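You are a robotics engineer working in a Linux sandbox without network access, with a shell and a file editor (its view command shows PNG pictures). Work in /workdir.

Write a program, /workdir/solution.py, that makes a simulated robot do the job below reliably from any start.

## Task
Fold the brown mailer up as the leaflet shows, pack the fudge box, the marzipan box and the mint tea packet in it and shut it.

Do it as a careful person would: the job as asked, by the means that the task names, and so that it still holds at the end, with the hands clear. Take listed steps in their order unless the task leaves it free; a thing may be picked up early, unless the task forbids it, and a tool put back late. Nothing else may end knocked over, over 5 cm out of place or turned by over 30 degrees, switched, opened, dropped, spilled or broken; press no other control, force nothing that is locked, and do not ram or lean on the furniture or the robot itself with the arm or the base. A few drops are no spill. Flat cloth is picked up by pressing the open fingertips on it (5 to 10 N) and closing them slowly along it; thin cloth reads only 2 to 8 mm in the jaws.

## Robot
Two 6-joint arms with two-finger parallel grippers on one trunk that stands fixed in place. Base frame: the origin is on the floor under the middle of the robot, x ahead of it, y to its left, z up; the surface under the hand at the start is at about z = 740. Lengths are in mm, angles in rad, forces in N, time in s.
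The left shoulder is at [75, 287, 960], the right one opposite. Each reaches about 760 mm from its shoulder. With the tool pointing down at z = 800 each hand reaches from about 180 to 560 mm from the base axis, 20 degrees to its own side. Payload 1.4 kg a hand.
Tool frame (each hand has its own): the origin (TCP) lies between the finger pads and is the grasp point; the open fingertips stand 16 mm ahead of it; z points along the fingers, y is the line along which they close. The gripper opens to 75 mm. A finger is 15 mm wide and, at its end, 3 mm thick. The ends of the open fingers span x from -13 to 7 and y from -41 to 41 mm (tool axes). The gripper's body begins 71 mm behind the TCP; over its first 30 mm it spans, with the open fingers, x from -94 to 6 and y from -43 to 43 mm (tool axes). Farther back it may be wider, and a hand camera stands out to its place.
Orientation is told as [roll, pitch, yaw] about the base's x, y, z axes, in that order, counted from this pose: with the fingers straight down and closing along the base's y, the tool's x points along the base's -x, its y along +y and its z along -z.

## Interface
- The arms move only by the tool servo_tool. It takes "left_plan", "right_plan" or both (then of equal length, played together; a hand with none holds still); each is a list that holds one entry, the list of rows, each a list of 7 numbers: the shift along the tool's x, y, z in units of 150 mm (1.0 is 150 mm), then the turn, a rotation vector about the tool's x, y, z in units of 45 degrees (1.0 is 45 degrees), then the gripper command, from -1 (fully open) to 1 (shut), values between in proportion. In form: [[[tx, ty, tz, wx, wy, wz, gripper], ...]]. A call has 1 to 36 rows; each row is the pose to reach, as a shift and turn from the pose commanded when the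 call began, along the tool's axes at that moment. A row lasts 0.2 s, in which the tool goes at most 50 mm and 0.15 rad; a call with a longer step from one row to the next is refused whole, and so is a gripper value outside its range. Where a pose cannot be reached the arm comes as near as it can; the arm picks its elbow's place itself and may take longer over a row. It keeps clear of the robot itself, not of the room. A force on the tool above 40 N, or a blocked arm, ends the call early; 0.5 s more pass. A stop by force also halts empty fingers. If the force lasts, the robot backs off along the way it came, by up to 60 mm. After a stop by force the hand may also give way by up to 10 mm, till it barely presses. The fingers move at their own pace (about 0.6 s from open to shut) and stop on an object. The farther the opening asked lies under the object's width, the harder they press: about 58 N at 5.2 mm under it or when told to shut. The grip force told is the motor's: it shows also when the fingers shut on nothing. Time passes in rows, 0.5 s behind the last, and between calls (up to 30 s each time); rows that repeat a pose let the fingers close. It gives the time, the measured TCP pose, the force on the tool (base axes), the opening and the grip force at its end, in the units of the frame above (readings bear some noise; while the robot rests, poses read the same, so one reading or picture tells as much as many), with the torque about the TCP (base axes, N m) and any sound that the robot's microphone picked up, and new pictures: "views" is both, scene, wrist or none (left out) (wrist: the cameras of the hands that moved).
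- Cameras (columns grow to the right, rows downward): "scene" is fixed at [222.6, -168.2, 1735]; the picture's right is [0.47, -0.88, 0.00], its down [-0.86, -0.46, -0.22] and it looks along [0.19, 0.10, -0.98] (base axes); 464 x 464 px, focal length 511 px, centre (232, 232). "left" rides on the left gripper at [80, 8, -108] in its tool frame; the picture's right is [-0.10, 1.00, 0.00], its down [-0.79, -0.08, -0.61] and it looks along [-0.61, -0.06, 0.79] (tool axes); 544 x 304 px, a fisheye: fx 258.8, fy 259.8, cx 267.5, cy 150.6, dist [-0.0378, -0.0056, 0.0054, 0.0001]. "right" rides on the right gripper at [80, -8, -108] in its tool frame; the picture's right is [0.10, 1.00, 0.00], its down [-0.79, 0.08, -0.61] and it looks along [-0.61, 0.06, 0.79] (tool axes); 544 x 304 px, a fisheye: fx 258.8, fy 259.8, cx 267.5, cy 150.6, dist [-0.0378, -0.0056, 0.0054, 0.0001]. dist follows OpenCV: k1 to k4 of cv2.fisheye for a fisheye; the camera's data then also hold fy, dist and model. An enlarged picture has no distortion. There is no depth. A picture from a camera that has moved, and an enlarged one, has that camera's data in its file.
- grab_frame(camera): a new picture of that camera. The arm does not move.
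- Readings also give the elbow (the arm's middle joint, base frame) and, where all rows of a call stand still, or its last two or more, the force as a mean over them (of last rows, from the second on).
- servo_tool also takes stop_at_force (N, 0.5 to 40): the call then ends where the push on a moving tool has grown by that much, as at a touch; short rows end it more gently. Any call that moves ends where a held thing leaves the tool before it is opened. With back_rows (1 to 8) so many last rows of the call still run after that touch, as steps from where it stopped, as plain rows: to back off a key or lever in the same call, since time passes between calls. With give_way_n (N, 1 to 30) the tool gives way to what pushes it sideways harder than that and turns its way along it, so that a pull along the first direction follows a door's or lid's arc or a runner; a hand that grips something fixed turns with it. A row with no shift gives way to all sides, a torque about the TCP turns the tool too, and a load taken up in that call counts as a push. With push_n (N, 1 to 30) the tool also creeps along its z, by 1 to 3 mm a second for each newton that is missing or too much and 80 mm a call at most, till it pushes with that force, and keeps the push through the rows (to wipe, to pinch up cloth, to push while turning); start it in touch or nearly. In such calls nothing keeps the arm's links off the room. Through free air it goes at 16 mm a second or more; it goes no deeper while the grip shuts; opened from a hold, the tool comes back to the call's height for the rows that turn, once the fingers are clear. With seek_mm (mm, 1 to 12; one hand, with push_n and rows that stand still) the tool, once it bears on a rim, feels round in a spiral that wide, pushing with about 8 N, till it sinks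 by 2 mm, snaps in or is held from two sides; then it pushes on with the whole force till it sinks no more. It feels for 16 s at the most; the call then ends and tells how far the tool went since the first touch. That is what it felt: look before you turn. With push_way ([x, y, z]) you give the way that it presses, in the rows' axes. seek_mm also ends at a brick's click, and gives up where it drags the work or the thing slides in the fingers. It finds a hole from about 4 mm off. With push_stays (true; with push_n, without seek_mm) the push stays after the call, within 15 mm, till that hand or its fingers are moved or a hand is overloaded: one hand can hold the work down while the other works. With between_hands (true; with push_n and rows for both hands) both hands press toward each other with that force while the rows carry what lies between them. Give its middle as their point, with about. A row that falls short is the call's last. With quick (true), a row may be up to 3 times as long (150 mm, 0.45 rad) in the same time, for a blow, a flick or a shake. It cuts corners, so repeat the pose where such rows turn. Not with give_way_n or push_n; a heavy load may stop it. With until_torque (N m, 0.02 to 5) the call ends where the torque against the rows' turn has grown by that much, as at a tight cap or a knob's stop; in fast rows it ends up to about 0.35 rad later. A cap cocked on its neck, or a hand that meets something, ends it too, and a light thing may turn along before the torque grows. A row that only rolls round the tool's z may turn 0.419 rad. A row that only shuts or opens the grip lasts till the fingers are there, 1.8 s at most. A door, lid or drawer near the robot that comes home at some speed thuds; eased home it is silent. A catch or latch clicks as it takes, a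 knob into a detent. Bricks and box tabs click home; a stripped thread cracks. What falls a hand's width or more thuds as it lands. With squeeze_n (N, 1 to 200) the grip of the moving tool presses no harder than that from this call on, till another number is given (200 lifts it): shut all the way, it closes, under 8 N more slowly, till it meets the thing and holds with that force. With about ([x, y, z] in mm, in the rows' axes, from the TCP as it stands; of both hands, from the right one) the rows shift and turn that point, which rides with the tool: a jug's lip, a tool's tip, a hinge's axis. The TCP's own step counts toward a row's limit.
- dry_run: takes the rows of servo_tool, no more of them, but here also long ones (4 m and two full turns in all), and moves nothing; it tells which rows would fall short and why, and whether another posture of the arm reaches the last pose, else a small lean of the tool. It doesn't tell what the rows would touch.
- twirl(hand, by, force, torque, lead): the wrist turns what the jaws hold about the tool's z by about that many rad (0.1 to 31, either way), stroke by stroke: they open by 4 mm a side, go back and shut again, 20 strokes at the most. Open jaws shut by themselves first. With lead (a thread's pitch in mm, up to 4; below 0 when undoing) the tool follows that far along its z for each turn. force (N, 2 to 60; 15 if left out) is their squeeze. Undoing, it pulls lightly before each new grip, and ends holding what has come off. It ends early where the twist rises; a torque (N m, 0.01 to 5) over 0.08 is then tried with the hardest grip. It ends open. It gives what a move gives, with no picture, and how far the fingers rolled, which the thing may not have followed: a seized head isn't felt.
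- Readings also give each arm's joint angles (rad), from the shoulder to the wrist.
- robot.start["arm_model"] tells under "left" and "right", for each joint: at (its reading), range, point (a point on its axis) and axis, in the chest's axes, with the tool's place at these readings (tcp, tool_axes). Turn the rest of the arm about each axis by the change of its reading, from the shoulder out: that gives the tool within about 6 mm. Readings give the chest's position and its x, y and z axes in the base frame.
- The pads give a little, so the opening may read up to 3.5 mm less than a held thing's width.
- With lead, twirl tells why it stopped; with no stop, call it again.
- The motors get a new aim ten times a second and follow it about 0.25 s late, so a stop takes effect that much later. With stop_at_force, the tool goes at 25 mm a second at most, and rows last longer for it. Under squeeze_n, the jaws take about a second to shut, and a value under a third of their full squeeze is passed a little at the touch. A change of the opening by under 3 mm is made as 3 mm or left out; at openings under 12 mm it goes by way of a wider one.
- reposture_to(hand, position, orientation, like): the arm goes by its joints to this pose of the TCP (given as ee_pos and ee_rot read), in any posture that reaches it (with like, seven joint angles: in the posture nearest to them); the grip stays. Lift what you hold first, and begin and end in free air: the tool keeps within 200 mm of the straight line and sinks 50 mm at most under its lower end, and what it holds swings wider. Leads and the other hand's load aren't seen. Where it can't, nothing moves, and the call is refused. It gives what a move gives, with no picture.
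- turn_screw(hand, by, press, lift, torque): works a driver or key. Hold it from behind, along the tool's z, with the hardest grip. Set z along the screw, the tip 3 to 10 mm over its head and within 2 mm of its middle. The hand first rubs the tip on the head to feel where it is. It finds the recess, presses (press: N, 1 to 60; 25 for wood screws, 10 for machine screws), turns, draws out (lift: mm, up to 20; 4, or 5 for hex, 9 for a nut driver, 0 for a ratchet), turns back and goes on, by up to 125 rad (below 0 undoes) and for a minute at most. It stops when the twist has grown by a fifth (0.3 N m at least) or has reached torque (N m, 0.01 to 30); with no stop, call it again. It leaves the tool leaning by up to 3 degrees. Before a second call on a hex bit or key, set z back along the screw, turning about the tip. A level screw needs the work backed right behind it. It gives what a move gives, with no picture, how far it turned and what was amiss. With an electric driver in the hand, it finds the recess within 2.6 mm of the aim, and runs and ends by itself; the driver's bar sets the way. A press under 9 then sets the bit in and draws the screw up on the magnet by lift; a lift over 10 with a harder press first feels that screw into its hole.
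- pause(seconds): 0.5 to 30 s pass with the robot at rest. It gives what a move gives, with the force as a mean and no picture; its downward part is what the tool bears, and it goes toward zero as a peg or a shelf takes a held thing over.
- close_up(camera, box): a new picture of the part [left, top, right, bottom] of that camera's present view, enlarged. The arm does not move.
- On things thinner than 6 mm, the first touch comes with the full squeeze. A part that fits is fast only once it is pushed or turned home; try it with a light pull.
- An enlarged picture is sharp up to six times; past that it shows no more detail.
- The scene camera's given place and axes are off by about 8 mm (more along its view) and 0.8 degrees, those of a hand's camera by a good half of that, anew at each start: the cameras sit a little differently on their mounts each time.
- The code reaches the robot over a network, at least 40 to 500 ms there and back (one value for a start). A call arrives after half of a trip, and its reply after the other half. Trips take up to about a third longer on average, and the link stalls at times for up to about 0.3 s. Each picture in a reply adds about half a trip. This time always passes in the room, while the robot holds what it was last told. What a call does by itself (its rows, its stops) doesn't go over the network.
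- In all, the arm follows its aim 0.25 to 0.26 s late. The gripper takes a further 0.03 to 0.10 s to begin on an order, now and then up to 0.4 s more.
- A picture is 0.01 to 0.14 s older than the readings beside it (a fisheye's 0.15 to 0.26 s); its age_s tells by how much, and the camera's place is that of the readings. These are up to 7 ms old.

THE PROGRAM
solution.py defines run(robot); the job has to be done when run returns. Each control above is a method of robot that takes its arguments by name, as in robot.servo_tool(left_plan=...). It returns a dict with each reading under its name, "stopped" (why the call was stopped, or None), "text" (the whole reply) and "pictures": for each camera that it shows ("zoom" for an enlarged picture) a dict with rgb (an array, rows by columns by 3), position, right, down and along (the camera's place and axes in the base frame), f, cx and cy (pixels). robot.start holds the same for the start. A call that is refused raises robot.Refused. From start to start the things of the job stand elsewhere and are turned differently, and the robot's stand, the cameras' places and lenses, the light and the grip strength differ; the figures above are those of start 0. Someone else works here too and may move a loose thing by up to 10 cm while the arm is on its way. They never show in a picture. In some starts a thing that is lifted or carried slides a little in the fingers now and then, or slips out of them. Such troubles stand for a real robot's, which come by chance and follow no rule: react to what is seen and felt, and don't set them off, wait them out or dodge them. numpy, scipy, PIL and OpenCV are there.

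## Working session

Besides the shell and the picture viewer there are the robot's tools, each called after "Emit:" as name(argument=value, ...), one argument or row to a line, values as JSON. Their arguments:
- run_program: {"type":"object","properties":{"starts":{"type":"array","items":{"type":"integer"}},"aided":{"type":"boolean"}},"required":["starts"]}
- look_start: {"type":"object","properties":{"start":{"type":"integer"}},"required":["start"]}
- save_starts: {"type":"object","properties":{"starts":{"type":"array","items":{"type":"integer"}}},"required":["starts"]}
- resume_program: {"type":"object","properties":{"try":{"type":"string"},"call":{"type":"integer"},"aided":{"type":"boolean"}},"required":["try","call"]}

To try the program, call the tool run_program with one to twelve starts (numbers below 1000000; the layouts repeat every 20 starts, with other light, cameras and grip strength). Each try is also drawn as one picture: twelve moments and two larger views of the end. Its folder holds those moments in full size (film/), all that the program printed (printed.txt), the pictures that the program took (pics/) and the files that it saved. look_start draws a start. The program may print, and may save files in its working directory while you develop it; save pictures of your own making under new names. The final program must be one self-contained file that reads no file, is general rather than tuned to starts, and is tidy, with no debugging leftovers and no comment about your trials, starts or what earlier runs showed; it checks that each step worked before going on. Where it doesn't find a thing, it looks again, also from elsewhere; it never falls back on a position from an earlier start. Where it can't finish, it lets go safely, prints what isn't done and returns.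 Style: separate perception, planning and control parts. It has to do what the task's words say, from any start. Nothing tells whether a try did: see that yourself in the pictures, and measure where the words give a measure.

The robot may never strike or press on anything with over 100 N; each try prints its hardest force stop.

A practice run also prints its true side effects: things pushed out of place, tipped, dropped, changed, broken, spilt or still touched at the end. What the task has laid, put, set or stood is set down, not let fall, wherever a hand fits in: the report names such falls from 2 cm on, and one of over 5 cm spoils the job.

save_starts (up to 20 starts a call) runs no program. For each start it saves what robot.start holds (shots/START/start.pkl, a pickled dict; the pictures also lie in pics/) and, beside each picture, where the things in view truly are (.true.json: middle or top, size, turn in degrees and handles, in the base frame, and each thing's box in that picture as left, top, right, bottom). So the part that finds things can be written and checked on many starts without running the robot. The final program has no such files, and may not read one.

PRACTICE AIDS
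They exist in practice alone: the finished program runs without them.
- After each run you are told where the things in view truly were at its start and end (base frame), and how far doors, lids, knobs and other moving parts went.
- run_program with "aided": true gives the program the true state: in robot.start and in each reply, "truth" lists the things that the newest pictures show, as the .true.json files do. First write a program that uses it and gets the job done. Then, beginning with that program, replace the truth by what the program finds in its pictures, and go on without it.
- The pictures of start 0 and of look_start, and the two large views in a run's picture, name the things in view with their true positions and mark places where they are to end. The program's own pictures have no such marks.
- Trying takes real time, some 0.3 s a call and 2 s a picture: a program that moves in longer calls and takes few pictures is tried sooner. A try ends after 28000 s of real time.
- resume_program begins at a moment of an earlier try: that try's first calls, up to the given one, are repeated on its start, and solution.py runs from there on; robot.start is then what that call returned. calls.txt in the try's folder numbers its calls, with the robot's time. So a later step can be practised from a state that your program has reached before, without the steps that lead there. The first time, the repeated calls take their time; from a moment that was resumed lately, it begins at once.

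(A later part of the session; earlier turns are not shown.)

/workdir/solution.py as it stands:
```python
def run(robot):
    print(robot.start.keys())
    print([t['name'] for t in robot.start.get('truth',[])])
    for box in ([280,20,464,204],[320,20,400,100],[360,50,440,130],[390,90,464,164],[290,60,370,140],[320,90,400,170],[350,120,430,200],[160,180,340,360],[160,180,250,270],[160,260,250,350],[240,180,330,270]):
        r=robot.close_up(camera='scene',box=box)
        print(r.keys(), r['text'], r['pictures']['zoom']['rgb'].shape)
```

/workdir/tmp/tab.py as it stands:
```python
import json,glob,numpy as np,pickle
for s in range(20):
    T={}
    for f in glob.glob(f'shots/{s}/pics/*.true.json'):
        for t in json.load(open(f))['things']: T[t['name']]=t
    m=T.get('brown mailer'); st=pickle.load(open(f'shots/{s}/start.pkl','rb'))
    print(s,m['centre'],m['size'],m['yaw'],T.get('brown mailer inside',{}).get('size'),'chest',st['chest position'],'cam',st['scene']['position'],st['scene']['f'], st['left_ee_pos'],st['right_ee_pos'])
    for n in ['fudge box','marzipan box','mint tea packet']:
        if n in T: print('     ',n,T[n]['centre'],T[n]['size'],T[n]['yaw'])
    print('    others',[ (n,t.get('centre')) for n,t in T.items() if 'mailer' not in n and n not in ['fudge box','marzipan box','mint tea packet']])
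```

```bash
cd /workdir; sed -i "s/st\['scene'\]/st['pictures']['scene']/g" tmp/tab.py; python3 tmp/tab.py | grep -v others | cut -c1-220; ls -R runs | head -70
```

```text
0 [307.0, -45.0, 741.0] [186.0, 118.0, 3.0] -65.0 [142.0, 91.0] chest [0.1, -0.1, 959.9] cam [ 222.6 -168.2 1735. ] 510.8 [262.4, 74.5, 1015.8] [307.4, -249.0, 1021.0]
      fudge box [508.0, 228.0, 749.0] [82.0, 42.0, 18.0] -31.0
      marzipan box [251.0, -256.0, 749.0] [78.0, 36.0, 18.0] -16.0
      mint tea packet [545.0, -277.0, 749.0] [74.0, 44.0, 18.0] 94.0
1 [379.0, 29.0, 741.0] [186.0, 118.0, 3.0] -77.0 [142.0, 91.0] chest [0.2, -0.0, 960.0] cam [ 118.  -262.6 2052.2] 637.4 [304.5, 142.6, 982.7] [287.9, -169.1, 1017.1]
      fudge box [516.0, 246.0, 749.0] [82.0, 42.0, 18.0] -25.0
      marzipan box [363.0, -273.0, 749.0] [78.0, 36.0, 18.0] 38.0
      mint tea packet [530.0, -155.0, 749.0] [74.0, 44.0, 18.0] 134.0
2 [343.0, 41.0, 741.0] [186.0, 118.0, 3.0] -59.0 [142.0, 91.0] chest [0.1, 0.2, 959.9] cam [ 218.8  -71.6 1737.5] 492.1 [350.9, 181.7, 952.0] [318.1, -103.1, 952.6]
      fudge box [593.0, 267.0, 749.0] [82.0, 42.0, 18.0] -36.0
      marzipan box [282.0, -226.0, 749.0] [78.0, 36.0, 18.0] 26.0
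      mint tea packet [597.0, -202.0, 749.0] [74.0, 44.0, 18.0] -40.0
3 [354.0, 169.0, 741.0] [186.0, 118.0, 3.0] -89.0 [142.0, 91.0] chest [-0.1, -0.0, 960.1] cam [ 207.5  -12.1 1698.4] 534.6 [297.8, 259.6, 951.5] [270.1, -51.7, 951.6]
      fudge box [527.0, 356.0, 749.0] [82.0, 42.0, 18.0] -118.0
      marzipan box [283.0, -158.0, 749.0] [78.0, 36.0, 18.0] 78.0
      mint tea packet [540.0, -65.0, 749.0] [74.0, 44.0, 18.0] 156.0
4 [273.0, -35.0, 741.0] [186.0, 118.0, 3.0] -98.0 [142.0, 91.0] chest [0.1, -0.1, 960.0] cam [ 187.5 -291.  1695.5] 440.1 [327.0, 79.6, 951.7] [324.3, -226.5, 1004.9]
      fudge box [462.0, 206.0, 749.0] [82.0, 42.0, 18.0] -149.0
      marzipan box [268.0, -323.0, 749.0] [78.0, 36.0, 18.0] 18.0
      mint tea packet [535.0, -264.0, 749.0] [74.0, 44.0, 18.0] -9.0
5 [386.0, 24.0, 741.0] [186.0, 118.0, 3.0] -97.0 [142.0, 91.0] chest [0.0, 0.1, 960.2] cam [ 316.7  -61.8 1738.6] 433.9 [267.7, 447.0, 970.8] [299.0, -148.7, 987.5]
      fudge box [598.0, 234.0, 749.0] [82.0, 42.0, 18.0] -13.0
      marzipan box [415.0, -254.0, 749.0] [78.0, 36.0, 18.0] -15.0
      mint tea packet [544.0, -218.0, 749.0] [74.0, 44.0, 18.0] 103.0
6 [379.0, 117.0, 741.0] [186.0, 118.0, 3.0] -91.0 [142.0, 91.0] chest [-0.0, 0.3, 959.9] cam [ 126.6 -253.4 1989.3] 637.4 [349.4, 186.5, 951.7] [270.4, -45.5, 951.9]
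      fudge box [489.0, 316.0, 749.0] [82.0, 42.0, 18.0] -178.0
      marzipan box [330.0, -158.0, 749.0] [78.0, 36.0, 18.0] -39.0
      mint tea packet [574.0, -136.0, 749.0] [74.0, 44.0, 18.0] 32.0
7 [377.0, -80.0, 741.0] [186.0, 118.0, 3.0] -100.0 [142.0, 91.0] chest [0.2, 0.1, 960.0] cam [ 282.2 -235.2 1712. ] 576.4 [268.6, 48.8, 1003.6] [304.5, -252.1, 1012.8]
      fudge box [580.0, 123.0, 749.0] [82.0, 42.0, 18.0] 114.0
      marzipan box [288.0, -367.0, 749.0] [78.0, 36.0, 18.0] 175.0
      mint tea packet [508.0, -307.0, 749.0] [74.0, 44.0, 18.0] 89.0
8 [378.0, 103.0, 741.0] [186.0, 118.0, 3.0] -75.0 [142.0, 91.0] chest [-0.0, -0.0, 959.9] cam [ 295.5  -75.8 1677.8] 494.8 [313.8, 242.5, 951.3] [271.7, -39.0, 951.6]
      fudge box [491.0, 356.0, 749.0] [82.0, 42.0, 18.0] -148.0
      marzipan box [360.0, -174.0, 749.0] [78.0, 36.0, 18.0] 133.0
      mint tea packet [566.0, -54.0, 749.0] [74.0, 44.0, 18.0] -12.0
9 [409.0, 113.0, 741.0] [186.0, 118.0, 3.0] -93.0 [142.0, 91.0] chest [0.0, -0.0, 960.0] cam [ 298.4  164.2 1711.3] 381.9 [306.0, 132.9, 990.3] [317.9, -105.3, 987.5]
      fudge box [565.0, 299.0, 749.0] [82.0, 42.0, 18.0] -146.0
      marzipan box [415.0, -169.0, 749.0] [78.0, 36.0, 18.0] -38.0
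      mint tea packet [585.0, -213.0, 749.0] [74.0, 44.0, 18.0] -86.0
10 [364.0, 125.0, 741.0] [186.0, 118.0, 3.0] -120.0 [142.0, 91.0] chest [0.1, 0.1, 959.9] cam [ 141.6 -153.2 1664.3] 479.8 [357.3, 172.0, 951.7] [325.7, -78.4, 952.2]
      fudge box [589.0, 270.0, 749.0] [82.0, 42.0, 18.0] -163.0
      marzipan box [470.0, -220.0, 749.0] [78.0, 36.0, 18.0] 108.0
      mint tea packet [611.0, -172.0, 749.0] [74.0, 44.0, 18.0] 5.0
11 [304.0, 7.0, 741.0] [186.0, 118.0, 3.0] -108.0 [142.0, 91.0] chest [-0.1, 0.1, 960.1] cam [ 201.6  -78.  1720.5] 386.8 [319.5, 100.8, 951.7] [357.4, -169.3, 952.1]
      fudge box [536.0, 249.0, 749.0] [82.0, 42.0, 18.0] 174.0
      marzipan box [294.0, -283.0, 749.0] [78.0, 36.0, 18.0] 28.0
      mint tea packet [545.0, -217.0, 749.0] [74.0, 44.0, 18.0] 127.0
12 [315.0, 97.0, 741.0] [186.0, 118.0, 3.0] -89.0 [142.0, 91.0] chest [0.1, -0.0, 959.9] cam [ 227.8 -211.3 1662.4] 414.4 [298.7, 150.5, 973.7] [325.3, -77.5, 952.3]
      fudge box [535.0, 305.0, 749.0] [82.0, 42.0, 18.0] -120.0
      marzipan box [308.0, -214.0, 749.0] [78.0, 36.0, 18.0] 102.0
      mint tea packet [496.0, -128.0, 749.0] [74.0, 44.0, 18.0] -164.0
13 [328.0, 97.0, 741.0] [186.0, 118.0, 3.0] -97.0 [142.0, 91.0] chest [0.0, 0.0, 960.1] cam [ 254.4 -258.9 1647.9] 446.7 [308.0, 129.7, 989.1] [317.1, -109.5, 951.8]
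      fudge box [485.0, 295.0, 749.0] [82.0, 42.0, 18.0] 16.0
      marzipan box [394.0, -239.0, 749.0] [78.0, 36.0, 18.0] -155.0
      mint tea packet [445.0, -132.0, 749.0] [74.0, 44.0, 18.0] 156.0
14 [377.0, 0.0, 741.0] [186.0, 118.0, 3.0] -91.0 [142.0, 91.0] chest [0.0, -0.0, 959.9] cam [ 129.4  869.4 1659.9] 637.4 [327.8, 74.3, 951.9] [282.3, -178.4, 1010.5]
      fudge box [493.0, 189.0, 749.0] [82.0, 42.0, 18.0] -62.0
      marzipan box [529.0, -185.0, 749.0] [78.0, 36.0, 18.0] 147.0
      mint tea packet [635.0, -224.0, 749.0] [74.0, 44.0, 18.0] 154.0
15 [287.0, 115.0, 741.0] [186.0, 118.0, 3.0] -102.0 [142.0, 91.0] chest [-0.1, 0.1, 960.0] cam [ 194.3  -46.9 1710.7] 512.6 [298.0, 155.5, 982.7] [272.9, -35.6, 998.1]
      fudge box [471.0, 314.0, 749.0] [82.0, 42.0, 18.0] -77.0
      marzipan box [359.0, -109.0, 749.0] [78.0, 36.0, 18.0] -67.0
      mint tea packet [455.0, -166.0, 749.0] [74.0, 44.0, 18.0] -180.0
16 [295.0, 8.0, 741.0] [186.0, 118.0, 3.0] -90.0 [142.0, 91.0] chest [-0.0, 0.1, 960.0] cam [  18.5 -293.4 2037.6] 637.4 [309.3, 126.8, 951.8] [356.2, -172.1, 951.8]
      fudge box [430.0, 204.0, 749.0] [82.0, 42.0, 18.0] -57.0
      marzipan box [438.0, -231.0, 749.0] [78.0, 36.0, 18.0] 13.0
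      mint tea packet [538.0, -221.0, 749.0] [74.0, 44.0, 18.0] -44.0
17 [408.0, -32.0, 741.0] [186.0, 118.0, 3.0] -55.0 [142.0, 91.0] chest [-0.1, -0.1, 960.0] cam [ 240.8 -171.2 1845.7] 508.7 [317.6, 106.2, 951.7] [253.2, -467.3, 1014.5]
      fudge box [329.0, 350.0, 749.0] [82.0, 42.0, 18.0] 2.0
      marzipan box [629.0, -128.0, 749.0] [78.0, 36.0, 18.0] 79.0
      mint tea packet [623.0, -234.0, 749.0] [74.0, 44.0, 18.0] -176.0
18 [300.0, 17.0, 741.0] [186.0, 118.0, 3.0] -105.0 [142.0, 91.0] chest [-0.1, -0.1, 959.9] cam [  -4.7 -189.4 1804.1] 586.2 [309.1, 126.4, 986.4] [328.2, -522.8, 951.3]
      fudge box [450.0, 346.0, 749.0] [82.0, 42.0, 18.0] 5.0
      marzipan box [438.0, -219.0, 749.0] [78.0, 36.0, 18.0] 7.0
      mint tea packet [623.0, -167.0, 749.0] [74.0, 44.0, 18.0] -157.0
19 [313.0, 92.0, 741.0] [186.0, 118.0, 3.0] -63.0 [142.0, 91.0] chest [0.1, -0.1, 960.1] cam [  42.4  642.4 1432.1] 433.3 [301.8, 142.8, 979.8] [320.6, -95.4, 978.7]
      fudge box [516.0, 329.0, 749.0] [82.0, 42.0, 18.0] 91.0
      marzipan box [465.0, -176.0, 749.0] [78.0, 36.0, 18.0] 3.0
      mint tea packet [355.0, -215.0, 749.0] [74.0, 44.0, 18.0] -143.0
runs:
002_start5

runs/002_start5:
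calls.txt
film
film.png
pics
printed.txt
solution.py

runs/002_start5/film:
00_0s.png
01_0s.png
02_0s.png
03_0s.png
04_0s.png
05_0s.png
06_1s.png
07_1s.png
08_1s.png
09_1s.png
10_1s.png
11_1s.png

runs/002_start5/pics:
000_left.json
000_left.png
000_right.json
000_right.png
000_scene.json
000_scene.png
001_zoom.json
001_zoom.png
002_zoom.json
002_zoom.png
003_zoom.json
003_zoom.png
004_zoom.json
004_zoom.png
005_zoom.json
005_zoom.png
006_zoom.json
006_zoom.png
007_zoom.json
007_zoom.png
008_zoom.json
008_zoom.png
009_zoom.json
009_zoom.png
010_zoom.json
010_zoom.png
011_zoom.json
011_zoom.png
```

```bash
cd /workdir; cat > tmp/mont.py <<'E'
import sys
from PIL import Image
def mont(files,out,cols=3,scale=1.0):
    ims=[Image.open(f).convert('RGB') for f in files]
    if scale!=1: ims=[i.resize((int(i.width*scale),int(i.height*scale)),Image.LANCZOS) for i in ims]
    w=max(i.width for i in ims);h=max(i.height for i in ims)
    rows=(len(ims)+cols-1)//cols
    M=Image.new('RGB',(w*cols,h*rows))
    for k,i in enumerate(ims): M.paste(i,((k%cols)*w,(k//cols)*h))
    M.save(out)
if __name__=='__main__':
    mont(sys.argv[4:],sys.argv[1],int(sys.argv[2]),float(sys.argv[3]))
E
python3 tmp/mont.py tmp/a.png 4 1 runs/002_start5/pics/*zoom.png
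```

```text
(no output)
```

View /workdir/tmp/a.png

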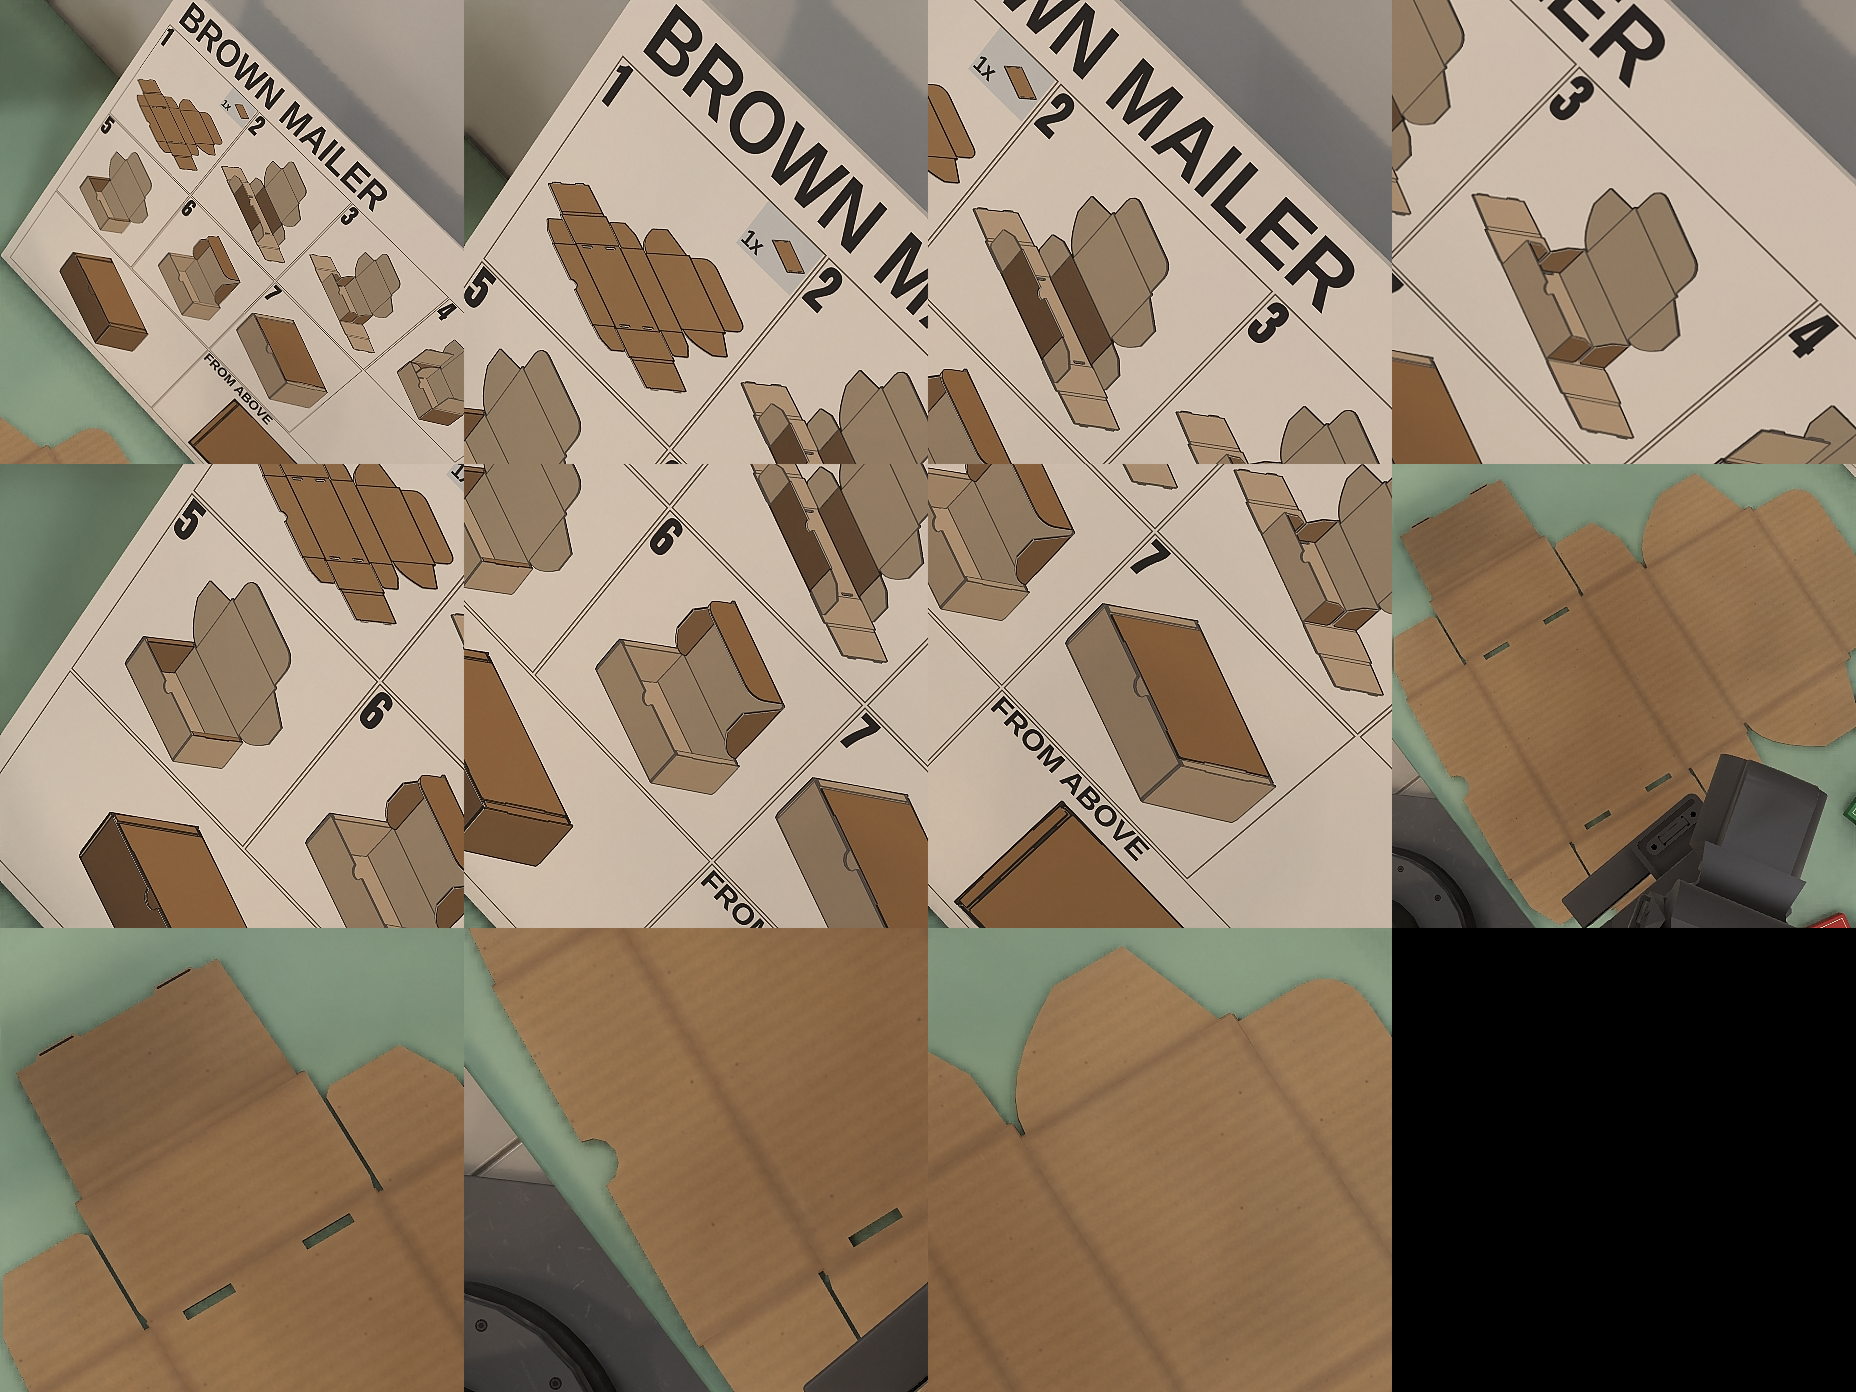

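View /workdir/runs/002_start5/film.png

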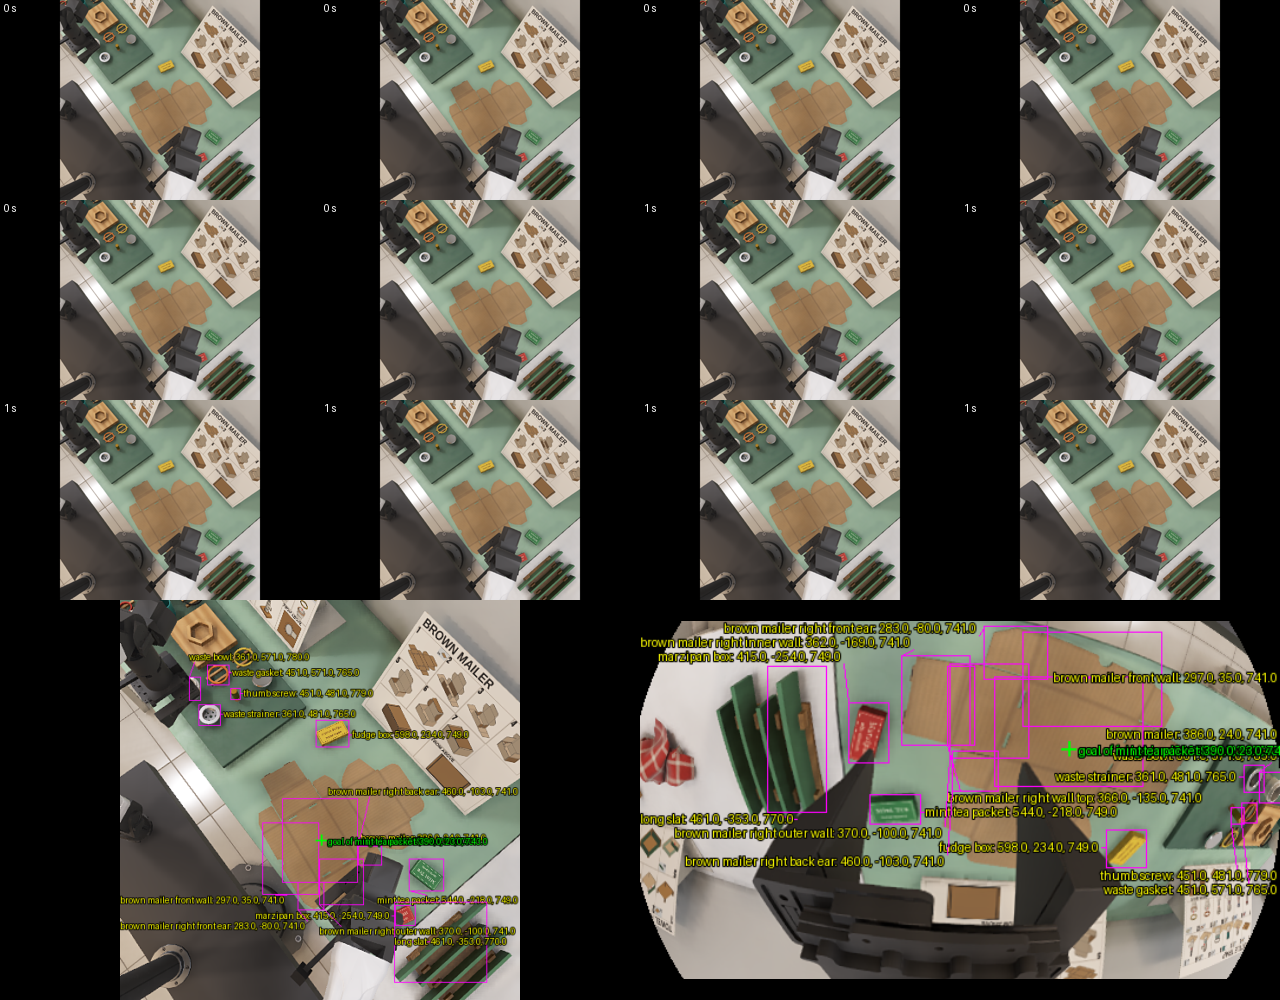

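```bash
mkdir -p /workdir/dev; cd /workdir; cat > dev/x0.py <<'E'
import numpy as np, pickle, os, time
from scipy.spatial.transform import Rotation as Rot
R0=np.diag([-1.,1,-1])
def rpy2R(r): return Rot.from_euler('xyz',r).as_matrix()@R0
def R2rpy(R): return Rot.from_matrix(R@R0).as_euler('xyz')
LOG=open('log.txt','w')
def log(*a):
    print(*a,file=LOG); LOG.flush()
np.set_printoptions(precision=1,suppress=True,linewidth=200)
class Bot:
    def __init__(s,robot):
        s.r=robot; s.last=robot.start; s.cmd={}; s.g={}; s.rec=[]
        for h in('left','right'):
            s.cmd[h]=s.meas(h); s.g[h]=-1
    def meas(s,h): return np.array(s.last[h+'_ee_pos'],float),rpy2R(s.last[h+'_ee_rot'])
    def rows(s,h,poses):
        p0,Q=s.cmd[h]
        return [list(map(float,np.r_[Q.T@(p-p0)/150,Rot.from_matrix(Q.T@R).as_rotvec()/(np.pi/4),g])) for p,R,g in poses]
    def move(s,tg,step=30,hold=0,**kw):
        n=1
        for h,(p,R,g) in tg.items():
            p0,Q=s.cmd[h]
            n=max(n,int(np.ceil(np.linalg.norm(p-p0)/step)),int(np.ceil(Rot.from_matrix(Q.T@R).magnitude()/0.13)))
        P={}
        for h,(p,R,g) in tg.items():
            p0,Q=s.cmd[h]; w=Rot.from_matrix(Q.T@R).as_rotvec()
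            P[h]=[(p0+(p-p0)*t,Q@Rot.from_rotvec(w*t).as_matrix(),g) for t in list(np.arange(1,n+1)/n)+[1]*hold]
        t0=time.time()
        r=s.r.servo_tool(**{h+'_plan':[s.rows(h,P[h])] for h in P},**kw)
        for h in P: s.cmd[h]=P[h][-1][:2]; s.g[h]=P[h][-1][2]
        s.last=r; s.rec.append({k:v for k,v in r.items()})
        for h in P:
            p,R=s.meas(h)
            log(h,n,'cmd',s.cmd[h][0],'err',p-s.cmd[h][0],np.degrees(Rot.from_matrix(R@s.cmd[h][1].T).as_rotvec()),'F',r[h+'_wrist_force'],'w',r[h+'_width'],r['stopped'],'t',r['clock'],round(time.time()-t0,2))
        return r
A=lambda *a:np.array(a,float)
E
cat > dev/e1.py <<'E'
def run(robot):
    log(os.getcwd(), os.path.exists('/workdir/dev/x0.py'))
    b=Bot(robot)
    r=b.move({'left':(A(280,480,1000),rpy2R([0,0,0.6]),-1),'right':(A(280,-480,1000),rpy2R([0,0,-0.6]),-1)},views='both')
    log(r['text']); log(r.keys())
    log(robot.dry_run(left_plan=[[[0,0,1,0,0,0,-1],[0,0,1,0,2,0,-1],[-4,0,1,0,2,0,-1]]]))
    Z=[]
    for x in (150,210,270):
        for y in (140,200,260,320):
            t0=time.time()
            z=robot.close_up(camera='scene',box=[x,y,x+80,y+80]); Z.append(z); log(time.time()-t0)
    z=robot.close_up(camera='scene',box=[140,140,380,380]); Z.append(z)
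    log(z['text']); log(z['truth'])
    for g in (-1,1):
        r=b.move({'left':(A(350,130,900),rpy2R([-1.2,0,0]),g),'right':(A(330,-100,950),rpy2R([0,0,1.2]),g)},hold=3,views='both')
    z=robot.close_up(camera='right',box=[140,40,400,300]); Z.append(z); log(z['text'],z['pictures']['zoom']['rgb'].shape)
    pickle.dump((b.rec,Z),open('rec.pkl','wb'))
E
cat dev/x0.py dev/e1.py > solution.py
```

```text
(no output)
```

Emit:
run_program(
  starts=[5],
  aided=true,
)

```text
start 5: the program ran to its end; ended at 11 s after 18 calls; force stops 0; side effects: none; picture: runs/003_start5/film.png
truly, at the start (base frame, mm): brown mailer middle [386.0, 24.0, 741.0], turned -97.0 degrees; fudge box middle [598.0, 234.0, 749.0], turned -13.0 degrees; brown mailer inside top [390.0, 23.0, 743.0], turned -97.0 degrees; marzipan box middle [415.0, -254.0, 749.0], turned -15.0 degrees; mint tea packet middle [544.0, -218.0, 749.0], turned 103.0 degrees; waste strainer middle [361.0, 481.0, 765.0], turned -90.0 degrees; waste bowl middle [361.0, 571.0, 780.0], turned -90.0 degrees; brown mailer right inner wall middle [362.0, -169.0, 741.0], turned to 0.0 degrees (shut 90.0, open 0.0); brown mailer right front ear middle [283.0, -80.0, 741.0], turned to -0.0 degrees (shut 90.0, open 0.0); brown mailer right wall top middle [366.0, -135.0, 741.0], turned to 0.0 degrees (shut 90.0, open 0.0); brown mailer right outer wall middle [370.0, -100.0, 741.0], turned to -0.0 degrees (shut 90.0, open 0.0); thumb screw middle [451.0, 481.0, 779.0], turned -90.0 degrees; brown mailer right back ear middle [460.0, -103.0, 741.0], turned to 0.0 degrees (shut 90.0, open 0.0); waste gasket middle [451.0, 571.0, 765.0], turned -90.0 degrees; brown mailer front wall middle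 [297.0, 35.0, 741.0], turned to 0.0 degrees (shut 90.0, open 0.0); long slat middle [461.0, -353.0, 770.0], turned -180.0 degrees
truly, at the end (base frame, mm): brown mailer middle [386.0, 24.0, 741.0], turned -97.0 degrees; fudge box middle [598.0, 234.0, 749.0], turned -13.0 degrees; brown mailer inside top [390.0, 23.0, 743.0], turned -97.0 degrees; marzipan box middle [415.0, -254.0, 749.0], turned -15.0 degrees; mint tea packet middle [544.0, -218.0, 749.0], turned 103.0 degrees; brown mailer left front ear middle [313.0, 151.0, 741.0], turned to -0.0 degrees (shut 90.0, open 0.0); brown mailer left outer wall middle [402.0, 148.0, 741.0], turned to -0.0 degrees (shut 90.0, open 0.0); brown mailer left wall top middle [407.0, 183.0, 741.0], turned to 0.0 degrees (shut 90.0, open 0.0); brown mailer left inner wall middle [411.0, 217.0, 741.0], turned to 0.0 degrees (shut 90.0, open 0.0); brown mailer front wall middle [297.0, 35.0, 741.0], turned to 0.0 degrees (shut 90.0, open 0.0); brown mailer left back ear middle [490.0, 128.0, 741.0], turned to 0.0 degrees (shut 90.0, open 0.0); brown mailer right outer wall middle [370.0, -100.0, 741.0], turned to -0.0 degrees (shut 90.0, open 0.0); brown mailer right front ear middle [283.0, -80.0, 741.0], turned to -0.0 degrees (shut 90.0, open 0.0); brown mailer right wall top middle [366.0, -135.0, 741.0], turned to 0.0 degrees (shut 90.0, open 0.0); brown mailer right inner wall middle [362.0, -169.0, 741.0], turned to 0.0 degrees (shut 90.0, open 0.0); brown mailer back wall middle [476.0, 12.0, 741.0], turned to -0.0 degrees (shut 90.0, open 0.0)
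truly, parts that move: brown mailer right inner wall turns from 90 (shut) to 0 (open) degrees: 0 at the start, 0 to 0 on the way, 0 at the end; brown mailer right front ear turns from 90 (shut) to 0 (open) degrees: -0 at the start, -0 to -0 on the way, -0 at the end; brown mailer right wall top turns from 90 (shut) to 0 (open) degrees: 0 at the start, 0 to 0 on the way, 0 at the end; brown mailer right outer wall turns from 90 (shut) to 0 (open) degrees: -0 at the start, -0 to -0 on the way, -0 at the end; brown mailer right back ear turns from 90 (shut) to 0 (open) degrees: 0 at the start, 0 to 0 on the way, 0 at the end; brown mailer front wall turns from 90 (shut) to 0 (open) degrees: 0 at the start, 0 to 0 on the way, 0 at the end; brown mailer left front ear turns from 90 (shut) to 0 (open) degrees: -0 at the start, -0 to -0 on the way, -0 at the end; brown mailer left outer wall turns from 90 (shut) to 0 (open) degrees: -0 at the start, -0 to -0 on the way, -0 at the end
```

```bash
cd /workdir/runs/003_start5; ls . pics; cut -c1-900 log.txt; cat calls.txt | cut -c1-200; python3 ../../tmp/mont.py ../../tmp/a.png 3 1 pics/01[4-9]*.png
```

```text
.:
calls.txt
film
film.png
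log.txt
pics
printed.txt
rec.pkl
solution.py

pics:
000_left.json
000_left.png
000_right.json
000_right.png
000_scene.json
000_scene.png
001_left.json
001_left.png
001_right.json
001_right.png
001_scene.json
001_scene.png
003_zoom.json
003_zoom.png
004_zoom.json
004_zoom.png
005_zoom.json
005_zoom.png
006_zoom.json
006_zoom.png
007_zoom.json
007_zoom.png
008_zoom.json
008_zoom.png
009_zoom.json
009_zoom.png
010_zoom.json
010_zoom.png
011_zoom.json
011_zoom.png
012_zoom.json
012_zoom.png
013_zoom.json
013_zoom.png
014_zoom.json
014_zoom.png
015_zoom.json
015_zoom.png
016_left.json
016_left.png
016_right.json
016_right.png
016_scene.json
016_scene.png
017_left.json
017_left.png
017_right.json
017_right.png
017_scene.json
017_scene.png
018_zoom.json
018_zoom.png
/workdir/runs/003_start5 True
left 12 cmd [ 280.  480. 1000.] err [0.4 1.4 0.1] [ 0.6  0.1 -1.1] F [-4.6, -4.2, -2.8] w 74.9 None t 3.0 2.61
right 12 cmd [ 280. -480. 1000.] err [ 2.  -1.8  0. ] [-0.8 -0.3 -0.7] F [-4.4, 3.6, -2.7] w 74.9 None t 3.0 2.61
clock: 3.0
left_ee_pos: [280.4, 481.4, 1000.1]
left_ee_rot: [0.009, -0.004, 0.581]
left_wrist_force: [-4.6, -4.2, -2.8]
left_wrist_torque: [0.01, 0.04, -0.09]
left_width: 74.9
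left_finger_force: 0.1
left_joint angles: [-0.67, 0.218, 0.0, 1.503, 1.417, 1.58, -0.089]
left_elbow: [120.2, 348.1, 1217.8]
right_ee_pos: [282.0, -481.8, 1000.0]
right_ee_rot: [-0.009, -0.012, -0.613]
right_wrist_force: [-4.4, 3.6, -2.7]
right_wrist_torque: [-0.05, -0.04, -0.06]
right_width: 74.9
right_finger_force: 0.0
right_joint angles: [-0.674, 0.215, 0.0, 1.504, 1.408, 1.578, -0.061]
right_elbow: [119.9, -347.9, 1218.0]
left joints allow a turn about the tool's z of: [2.094, -2.269]
right joints allow a turn about the tool's z of: [2.269, -2.094]
chest position: [0.0, 0.1, 960.2]
chest axes: [[1.0, 0.0, 0.0], [0.0, 1.0, 0.0], [0.0, 0.0, 1.0]]
dict_keys(['stopped', 'text', 'clock', 'left_ee_pos', 'left_ee_rot', 'left_wrist_force', 'left_wrist_torque', 'left_width', 'left_finger_force', 'left_joint angles', 'left_elbow', 'right_ee_pos', 'right_ee_rot', 'right_wrist_force', 'right_wrist_torque', 'right_width', 'right_finger_force', 'right_joint angles', 'right_elbow', "left joints allow a turn about the tool's z of", "right joints allow a turn about the tool's z of", 'chest position', 'chest axes', 'truth', 'pictures'])
{'stopped': None, 'text': 'left hand would fall short: row 2, 3 (row 2: joint 4 at its end (1 is at the shoulder); short by 1.0 mm and 0.942 rad; no clear posture reaches the last pose from here)', 'left hand would fall short': 'row 2, 3 (row 2: joint 4 at its end (1 is at the shoulder); short by 1.0 mm and 0.942 rad; no clear posture reaches the last pose from here)', 'truth': [{'name': 'brown mailer', 'centre': [386.0, 24.0, 741.0], 'size': [186.0, 118.0, 3.0], 'yaw': -97.0, 'tilt': 0, 'foot_top_z': [740.0, 743.0]}, {'name': 'fudge box', 'centre': [598.0, 234.0, 749.0], 'size': [82.0, 42.0, 18.0], 'yaw': -13.0, 'tilt': 0, 'foot_top_z': [740.0, 758.0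]}, {'name': 'brown mailer inside', 'top': [390.0, 23.0, 743.0], 'size': [142.0, 91.0], 'yaw': -97.0}, {'name': 'marzipan box', 'centre': [415.0, -254.0, 749.0], 'size': [78.0, 36.0, 18.0], 'yaw': -15.0, 'tilt': 0, 'foot_top_z': [740.0, 758.
0.3099493980407715
0.31822705268859863
0.2788407802581787
0.290238618850708
0.2577533721923828
0.2675743103027344
0.30030250549316406
0.2793617248535156
0.2748451232910156
0.2683718204498291
0.3074920177459717
0.29349684715270996
1.93 times; it has an f, cx and cy of its own
[{'name': 'brown mailer', 'centre': [386.0, 24.0, 741.0], 'size': [186.0, 118.0, 3.0], 'yaw': -97.0, 'tilt': 0, 'foot_top_z': [740.0, 743.0]}, {'name': 'fudge box', 'centre': [598.0, 234.0, 749.0], 'size': [82.0, 42.0, 18.0], 'yaw': -13.0, 'tilt': 0, 'foot_top_z': [740.0, 758.0]}, {'name': 'brown mailer inside', 'top': [390.0, 23.0, 743.0], 'size': [142.0, 91.0], 'yaw': -97.0}, {'name': 'marzipan box', 'centre': [415.0, -254.0, 749.0], 'size': [78.0, 36.0, 18.0], 'yaw': -15.0, 'tilt': 0, 'foot_top_z': [740.0, 758.0]}, {'name': 'mint tea packet', 'centre': [544.0, -218.0, 749.0], 'size': [74.0, 44.0, 18.0], 'yaw': 103.0, 'tilt': 0, 'foot_top_z': [740.0, 758.0]}, {'name': 'waste strainer', 'centre': [361.0, 481.0, 765.0], 'size': [60.0, 60.0, 19.0], 'yaw': -90.0, 'tilt': 0, 'foot_top_z': [756.0, 775.0]}, {'name': 'waste bowl', 'centre': [361.0, 571.0, 780.0], 'size': [60.0, 60.0, 48.0], 'y
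left 14 cmd [350. 130. 900.] err [-0.5  1.4 -1.8] [ 1.  -0.2 -0.1] F [-0.4, 0.2, 1.5] w 74.9 None t 8.2 3.28
right 14 cmd [ 330. -100.  950.] err [-0.8  2.4  0.8] [ 0.7  0.4 -0.5] F [-6.5, -4.2, -2.2] w 74.9 None t 8.2 3.28
left 1 cmd [350. 130. 900.] err [-0.3  1.1 -2.3] [ 0.6 -0.2 -0.2] F [0.2, 0.1, 2.3] w 0.0 None t 10.5 2.21
right 1 cmd [ 330. -100.  950.] err [-0.4  2.6  1.1] [ 0.7  0.3 -0.3] F [-4.7, -4.8, -1.4] w 0.0 None t 10.5 2.21
1.61 times; it has an f, cx and cy of its own (544, 544, 3)
1 3.0 s servo_tool
2 3.1 s dry_run
3 3.2 s close_up
4 3.2 s close_up
5 3.3 s close_up
6 3.4 s close_up
7 3.5 s close_up
8 3.6 s close_up
9 3.7 s close_up
10 3.8 s close_up
11 3.9 s close_up
12 3.9 s close_up
13 4.0 s close_up
14 4.1 s close_up
15 4.2 s close_up
16 8.2 s servo_tool
17 10.5 s servo_tool
18 10.6 s close_up
```

View /workdir/tmp/a.png

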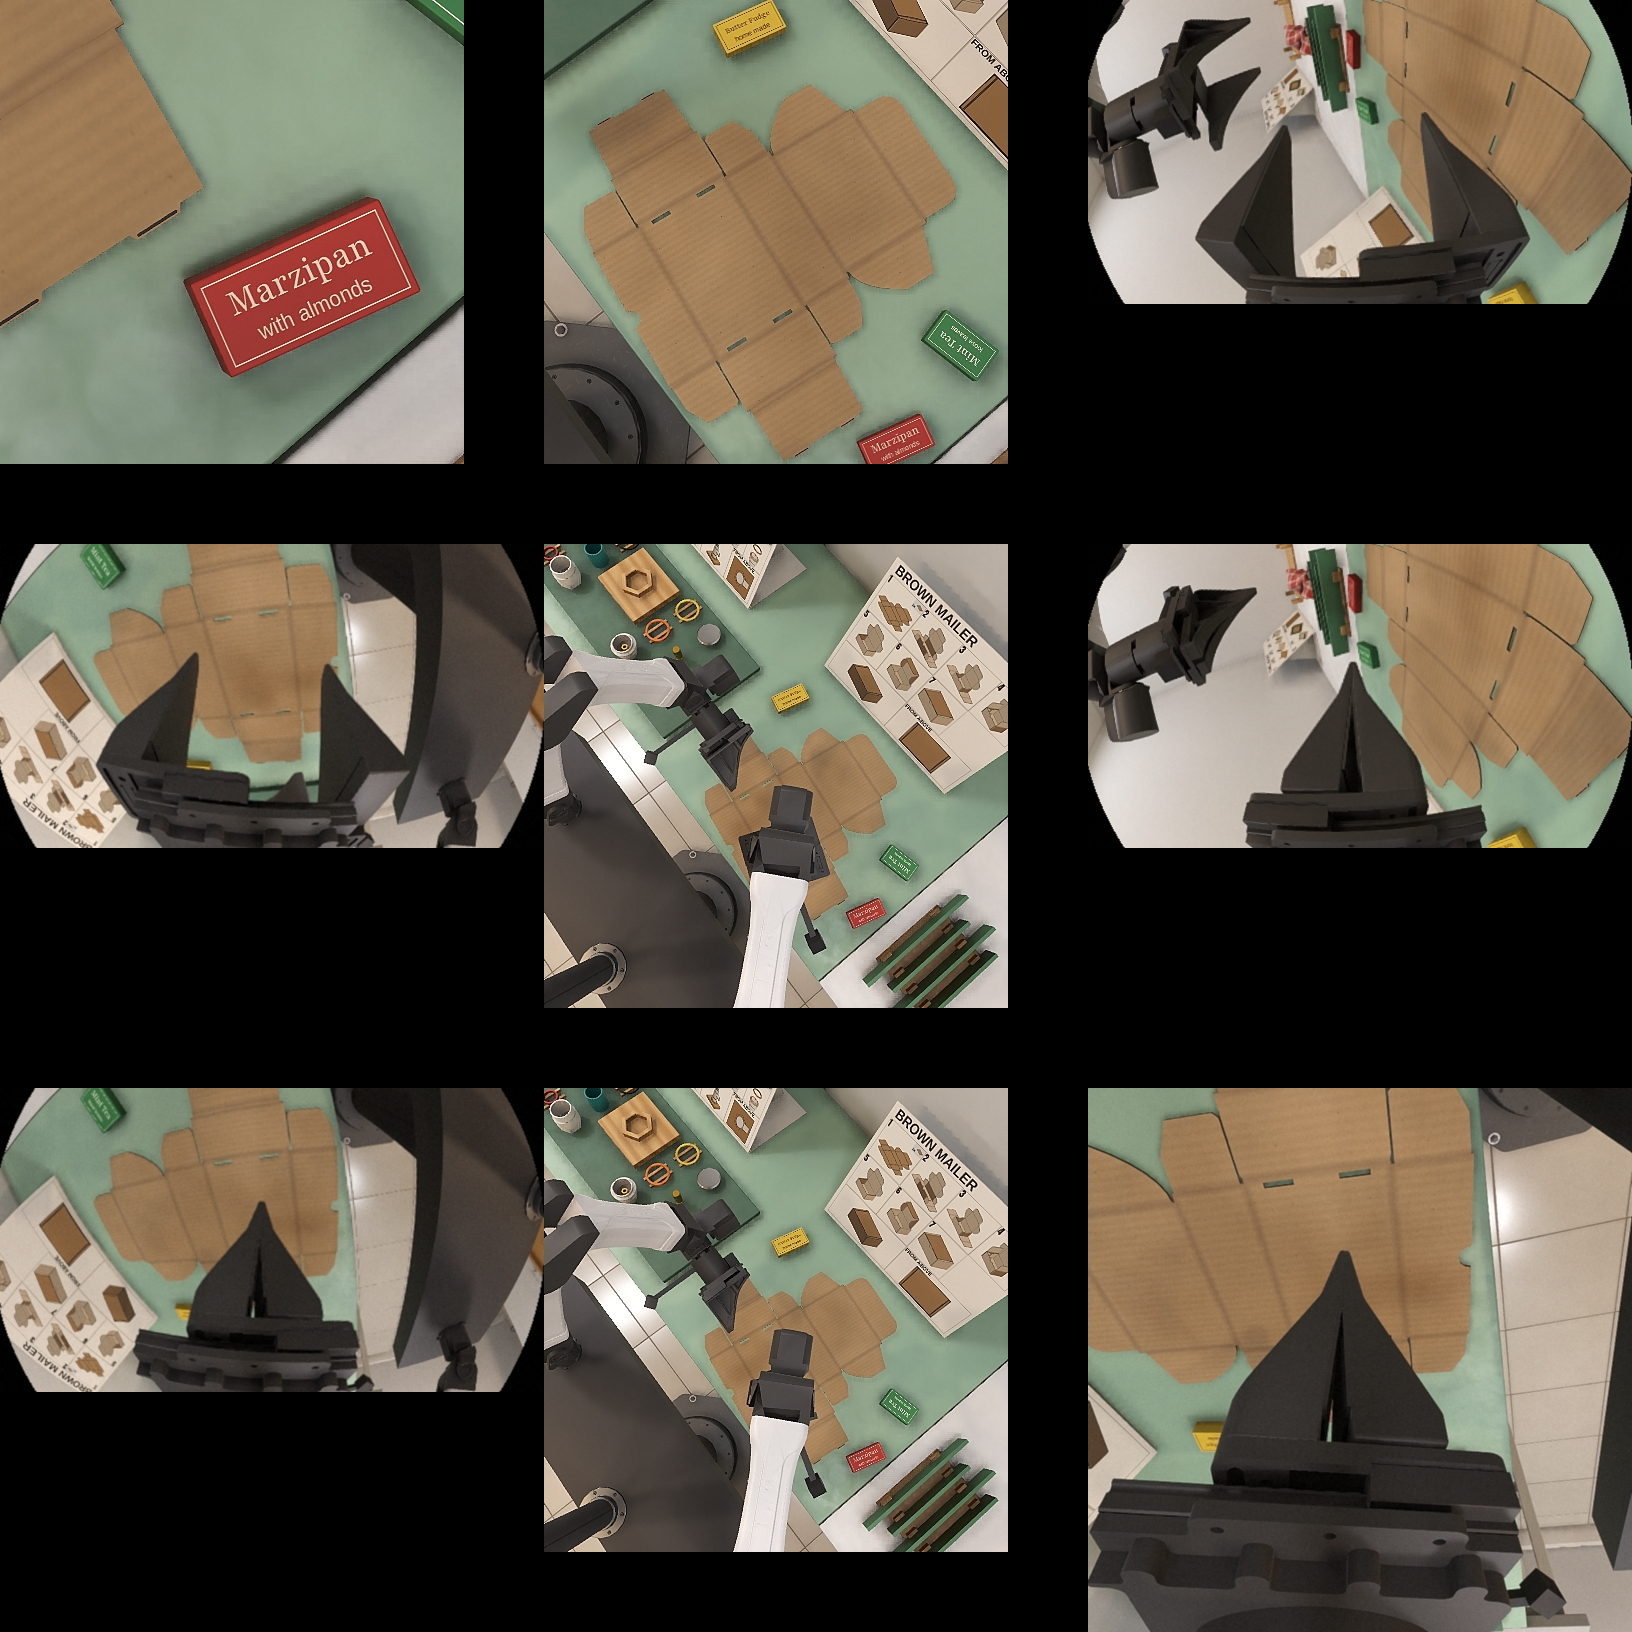

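```bash
cd /workdir; cat > tmp/rect.py <<'E'
import pickle,numpy as np,cv2
rec,Z=pickle.load(open('runs/003_start5/rec.pkl','rb'))
def proj(p,X):
    d=X-p['position']; x=d@p['right'];y=d@p['down'];z=d@p['along']
    return p['f']*x/z+p['cx'],p['f']*y/z+p['cy']
S=3
def rect(c,a,z=742):
    u=np.arange(310,-140,-1/S); v=np.arange(250,-250,-1/S)
    U,V=np.meshgrid(u,v,indexing='ij')
    X=np.stack([c[0]+np.cos(a)*U-np.sin(a)*V,c[1]+np.sin(a)*U+np.cos(a)*V,0*U+z],-1)
    out=np.zeros(U.shape+(3,),np.uint8)
    for zz in [Z[12]]+Z[:12]:
        p=zz['pictures']['zoom']; x,y=proj(p,X)
        im=cv2.remap(p['rgb'],x.astype('f')-.5,y.astype('f')-.5,cv2.INTER_LINEAR)
        m=(x>5)&(y>5)&(x<458)&(y<458); out[m]=im[m]
    return out
if __name__=='__main__':
    print({k:v for k,v in Z[0]['pictures']['zoom'].items() if k!='rgb'}, {k:v for k,v in rec[0]['pictures']['scene'].items() if k!='rgb'})
    o=rect([386,24],np.radians(-7))
    cv2.imwrite('tmp/blank.png',o[...,::-1])
    for k in range(-240,310,20):
        cv2.line(o,(0,int((310-k)*S)),(12,int((310-k)*S)),(255,255,255)); cv2.putText(o,str(k),(14,int((310-k)*S)),0,.4,(255,255,255))
        cv2.line(o,(int((250-k)*S),0),(int((250-k)*S),12),(255,255,255)); cv2.putText(o,str(k),(int((250-k)*S),24),0,.4,(255,255,255))
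    cv2.imwrite('tmp/a.png',o[...,::-1])
E
python3 tmp/rect.py
cat > dev/e1.py <<'E'
def zoom_at(robot,P,half=45):
    p=robot.start['pictures']['scene']; d=P-p['position']; z=d@p['along']
    x=p['f']*(d@p['right'])/z+p['cx']; y=p['f']*(d@p['down'])/z+p['cy']
    return robot.close_up(camera='scene',box=[int(x-half),int(y-half),int(x+half),int(y+half)])
def run(robot):
    b=Bot(robot)
    Z=[]
    r=b.move({'left':(A(280,480,1000),rpy2R([0,0,0.6]),-1),'right':(A(280,-480,1000),rpy2R([0,0,-0.6]),-1)})
    cam=robot.start['pictures']['scene']['position']
    P=A(400,0,1000); n=(cam-P)/np.linalg.norm(cam-P)
    zt=A(0.5,-0.87,0); zt-=n*(zt@n); zt/=np.linalg.norm(zt)
    w=np.cross(n,zt)
    for x in (w,-w,-n):
        R=np.c_[x,np.cross(zt,x),zt]
        log(robot.dry_run(left_plan=[b.rows('left',[(P,R,-1)])])['text'])
    for x in (-w,-n):
        R=np.c_[x,np.cross(zt,x),zt]
        for g in (-1,1):
            r=b.move({'left':(P,R,g)},hold=3)
            z=zoom_at(robot,P-zt*70,80); z['m']=b.meas('left'); Z.append(z)
            z=zoom_at(robot,P-zt*20,39); z['m']=b.meas('left'); Z.append(z)
    pickle.dump((b.rec,Z),open('rec.pkl','wb'))
E
cat dev/x0.py dev/e1.py > solution.py
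```

```text
{'position': array([ 316.7,  -61.8, 1738.6]), 'right': array([ 0.776 , -0.6308,  0.    ]), 'down': array([-0.6157, -0.7574, -0.2177]), 'along': array([ 0.1373,  0.1689, -0.976 ]), 'f': 2516.9, 'cx': 475.6, 'cy': 533.6, 'age_s': 0.082} {'position': array([ 316.7,  -61.8, 1738.6]), 'right': array([ 0.776 , -0.6308,  0.    ]), 'down': array([-0.6157, -0.7574, -0.2177]), 'along': array([ 0.1373,  0.1689, -0.976 ]), 'f': 433.9, 'cx': 232.0, 'cy': 232.0, 'age_s': 0.081}
```

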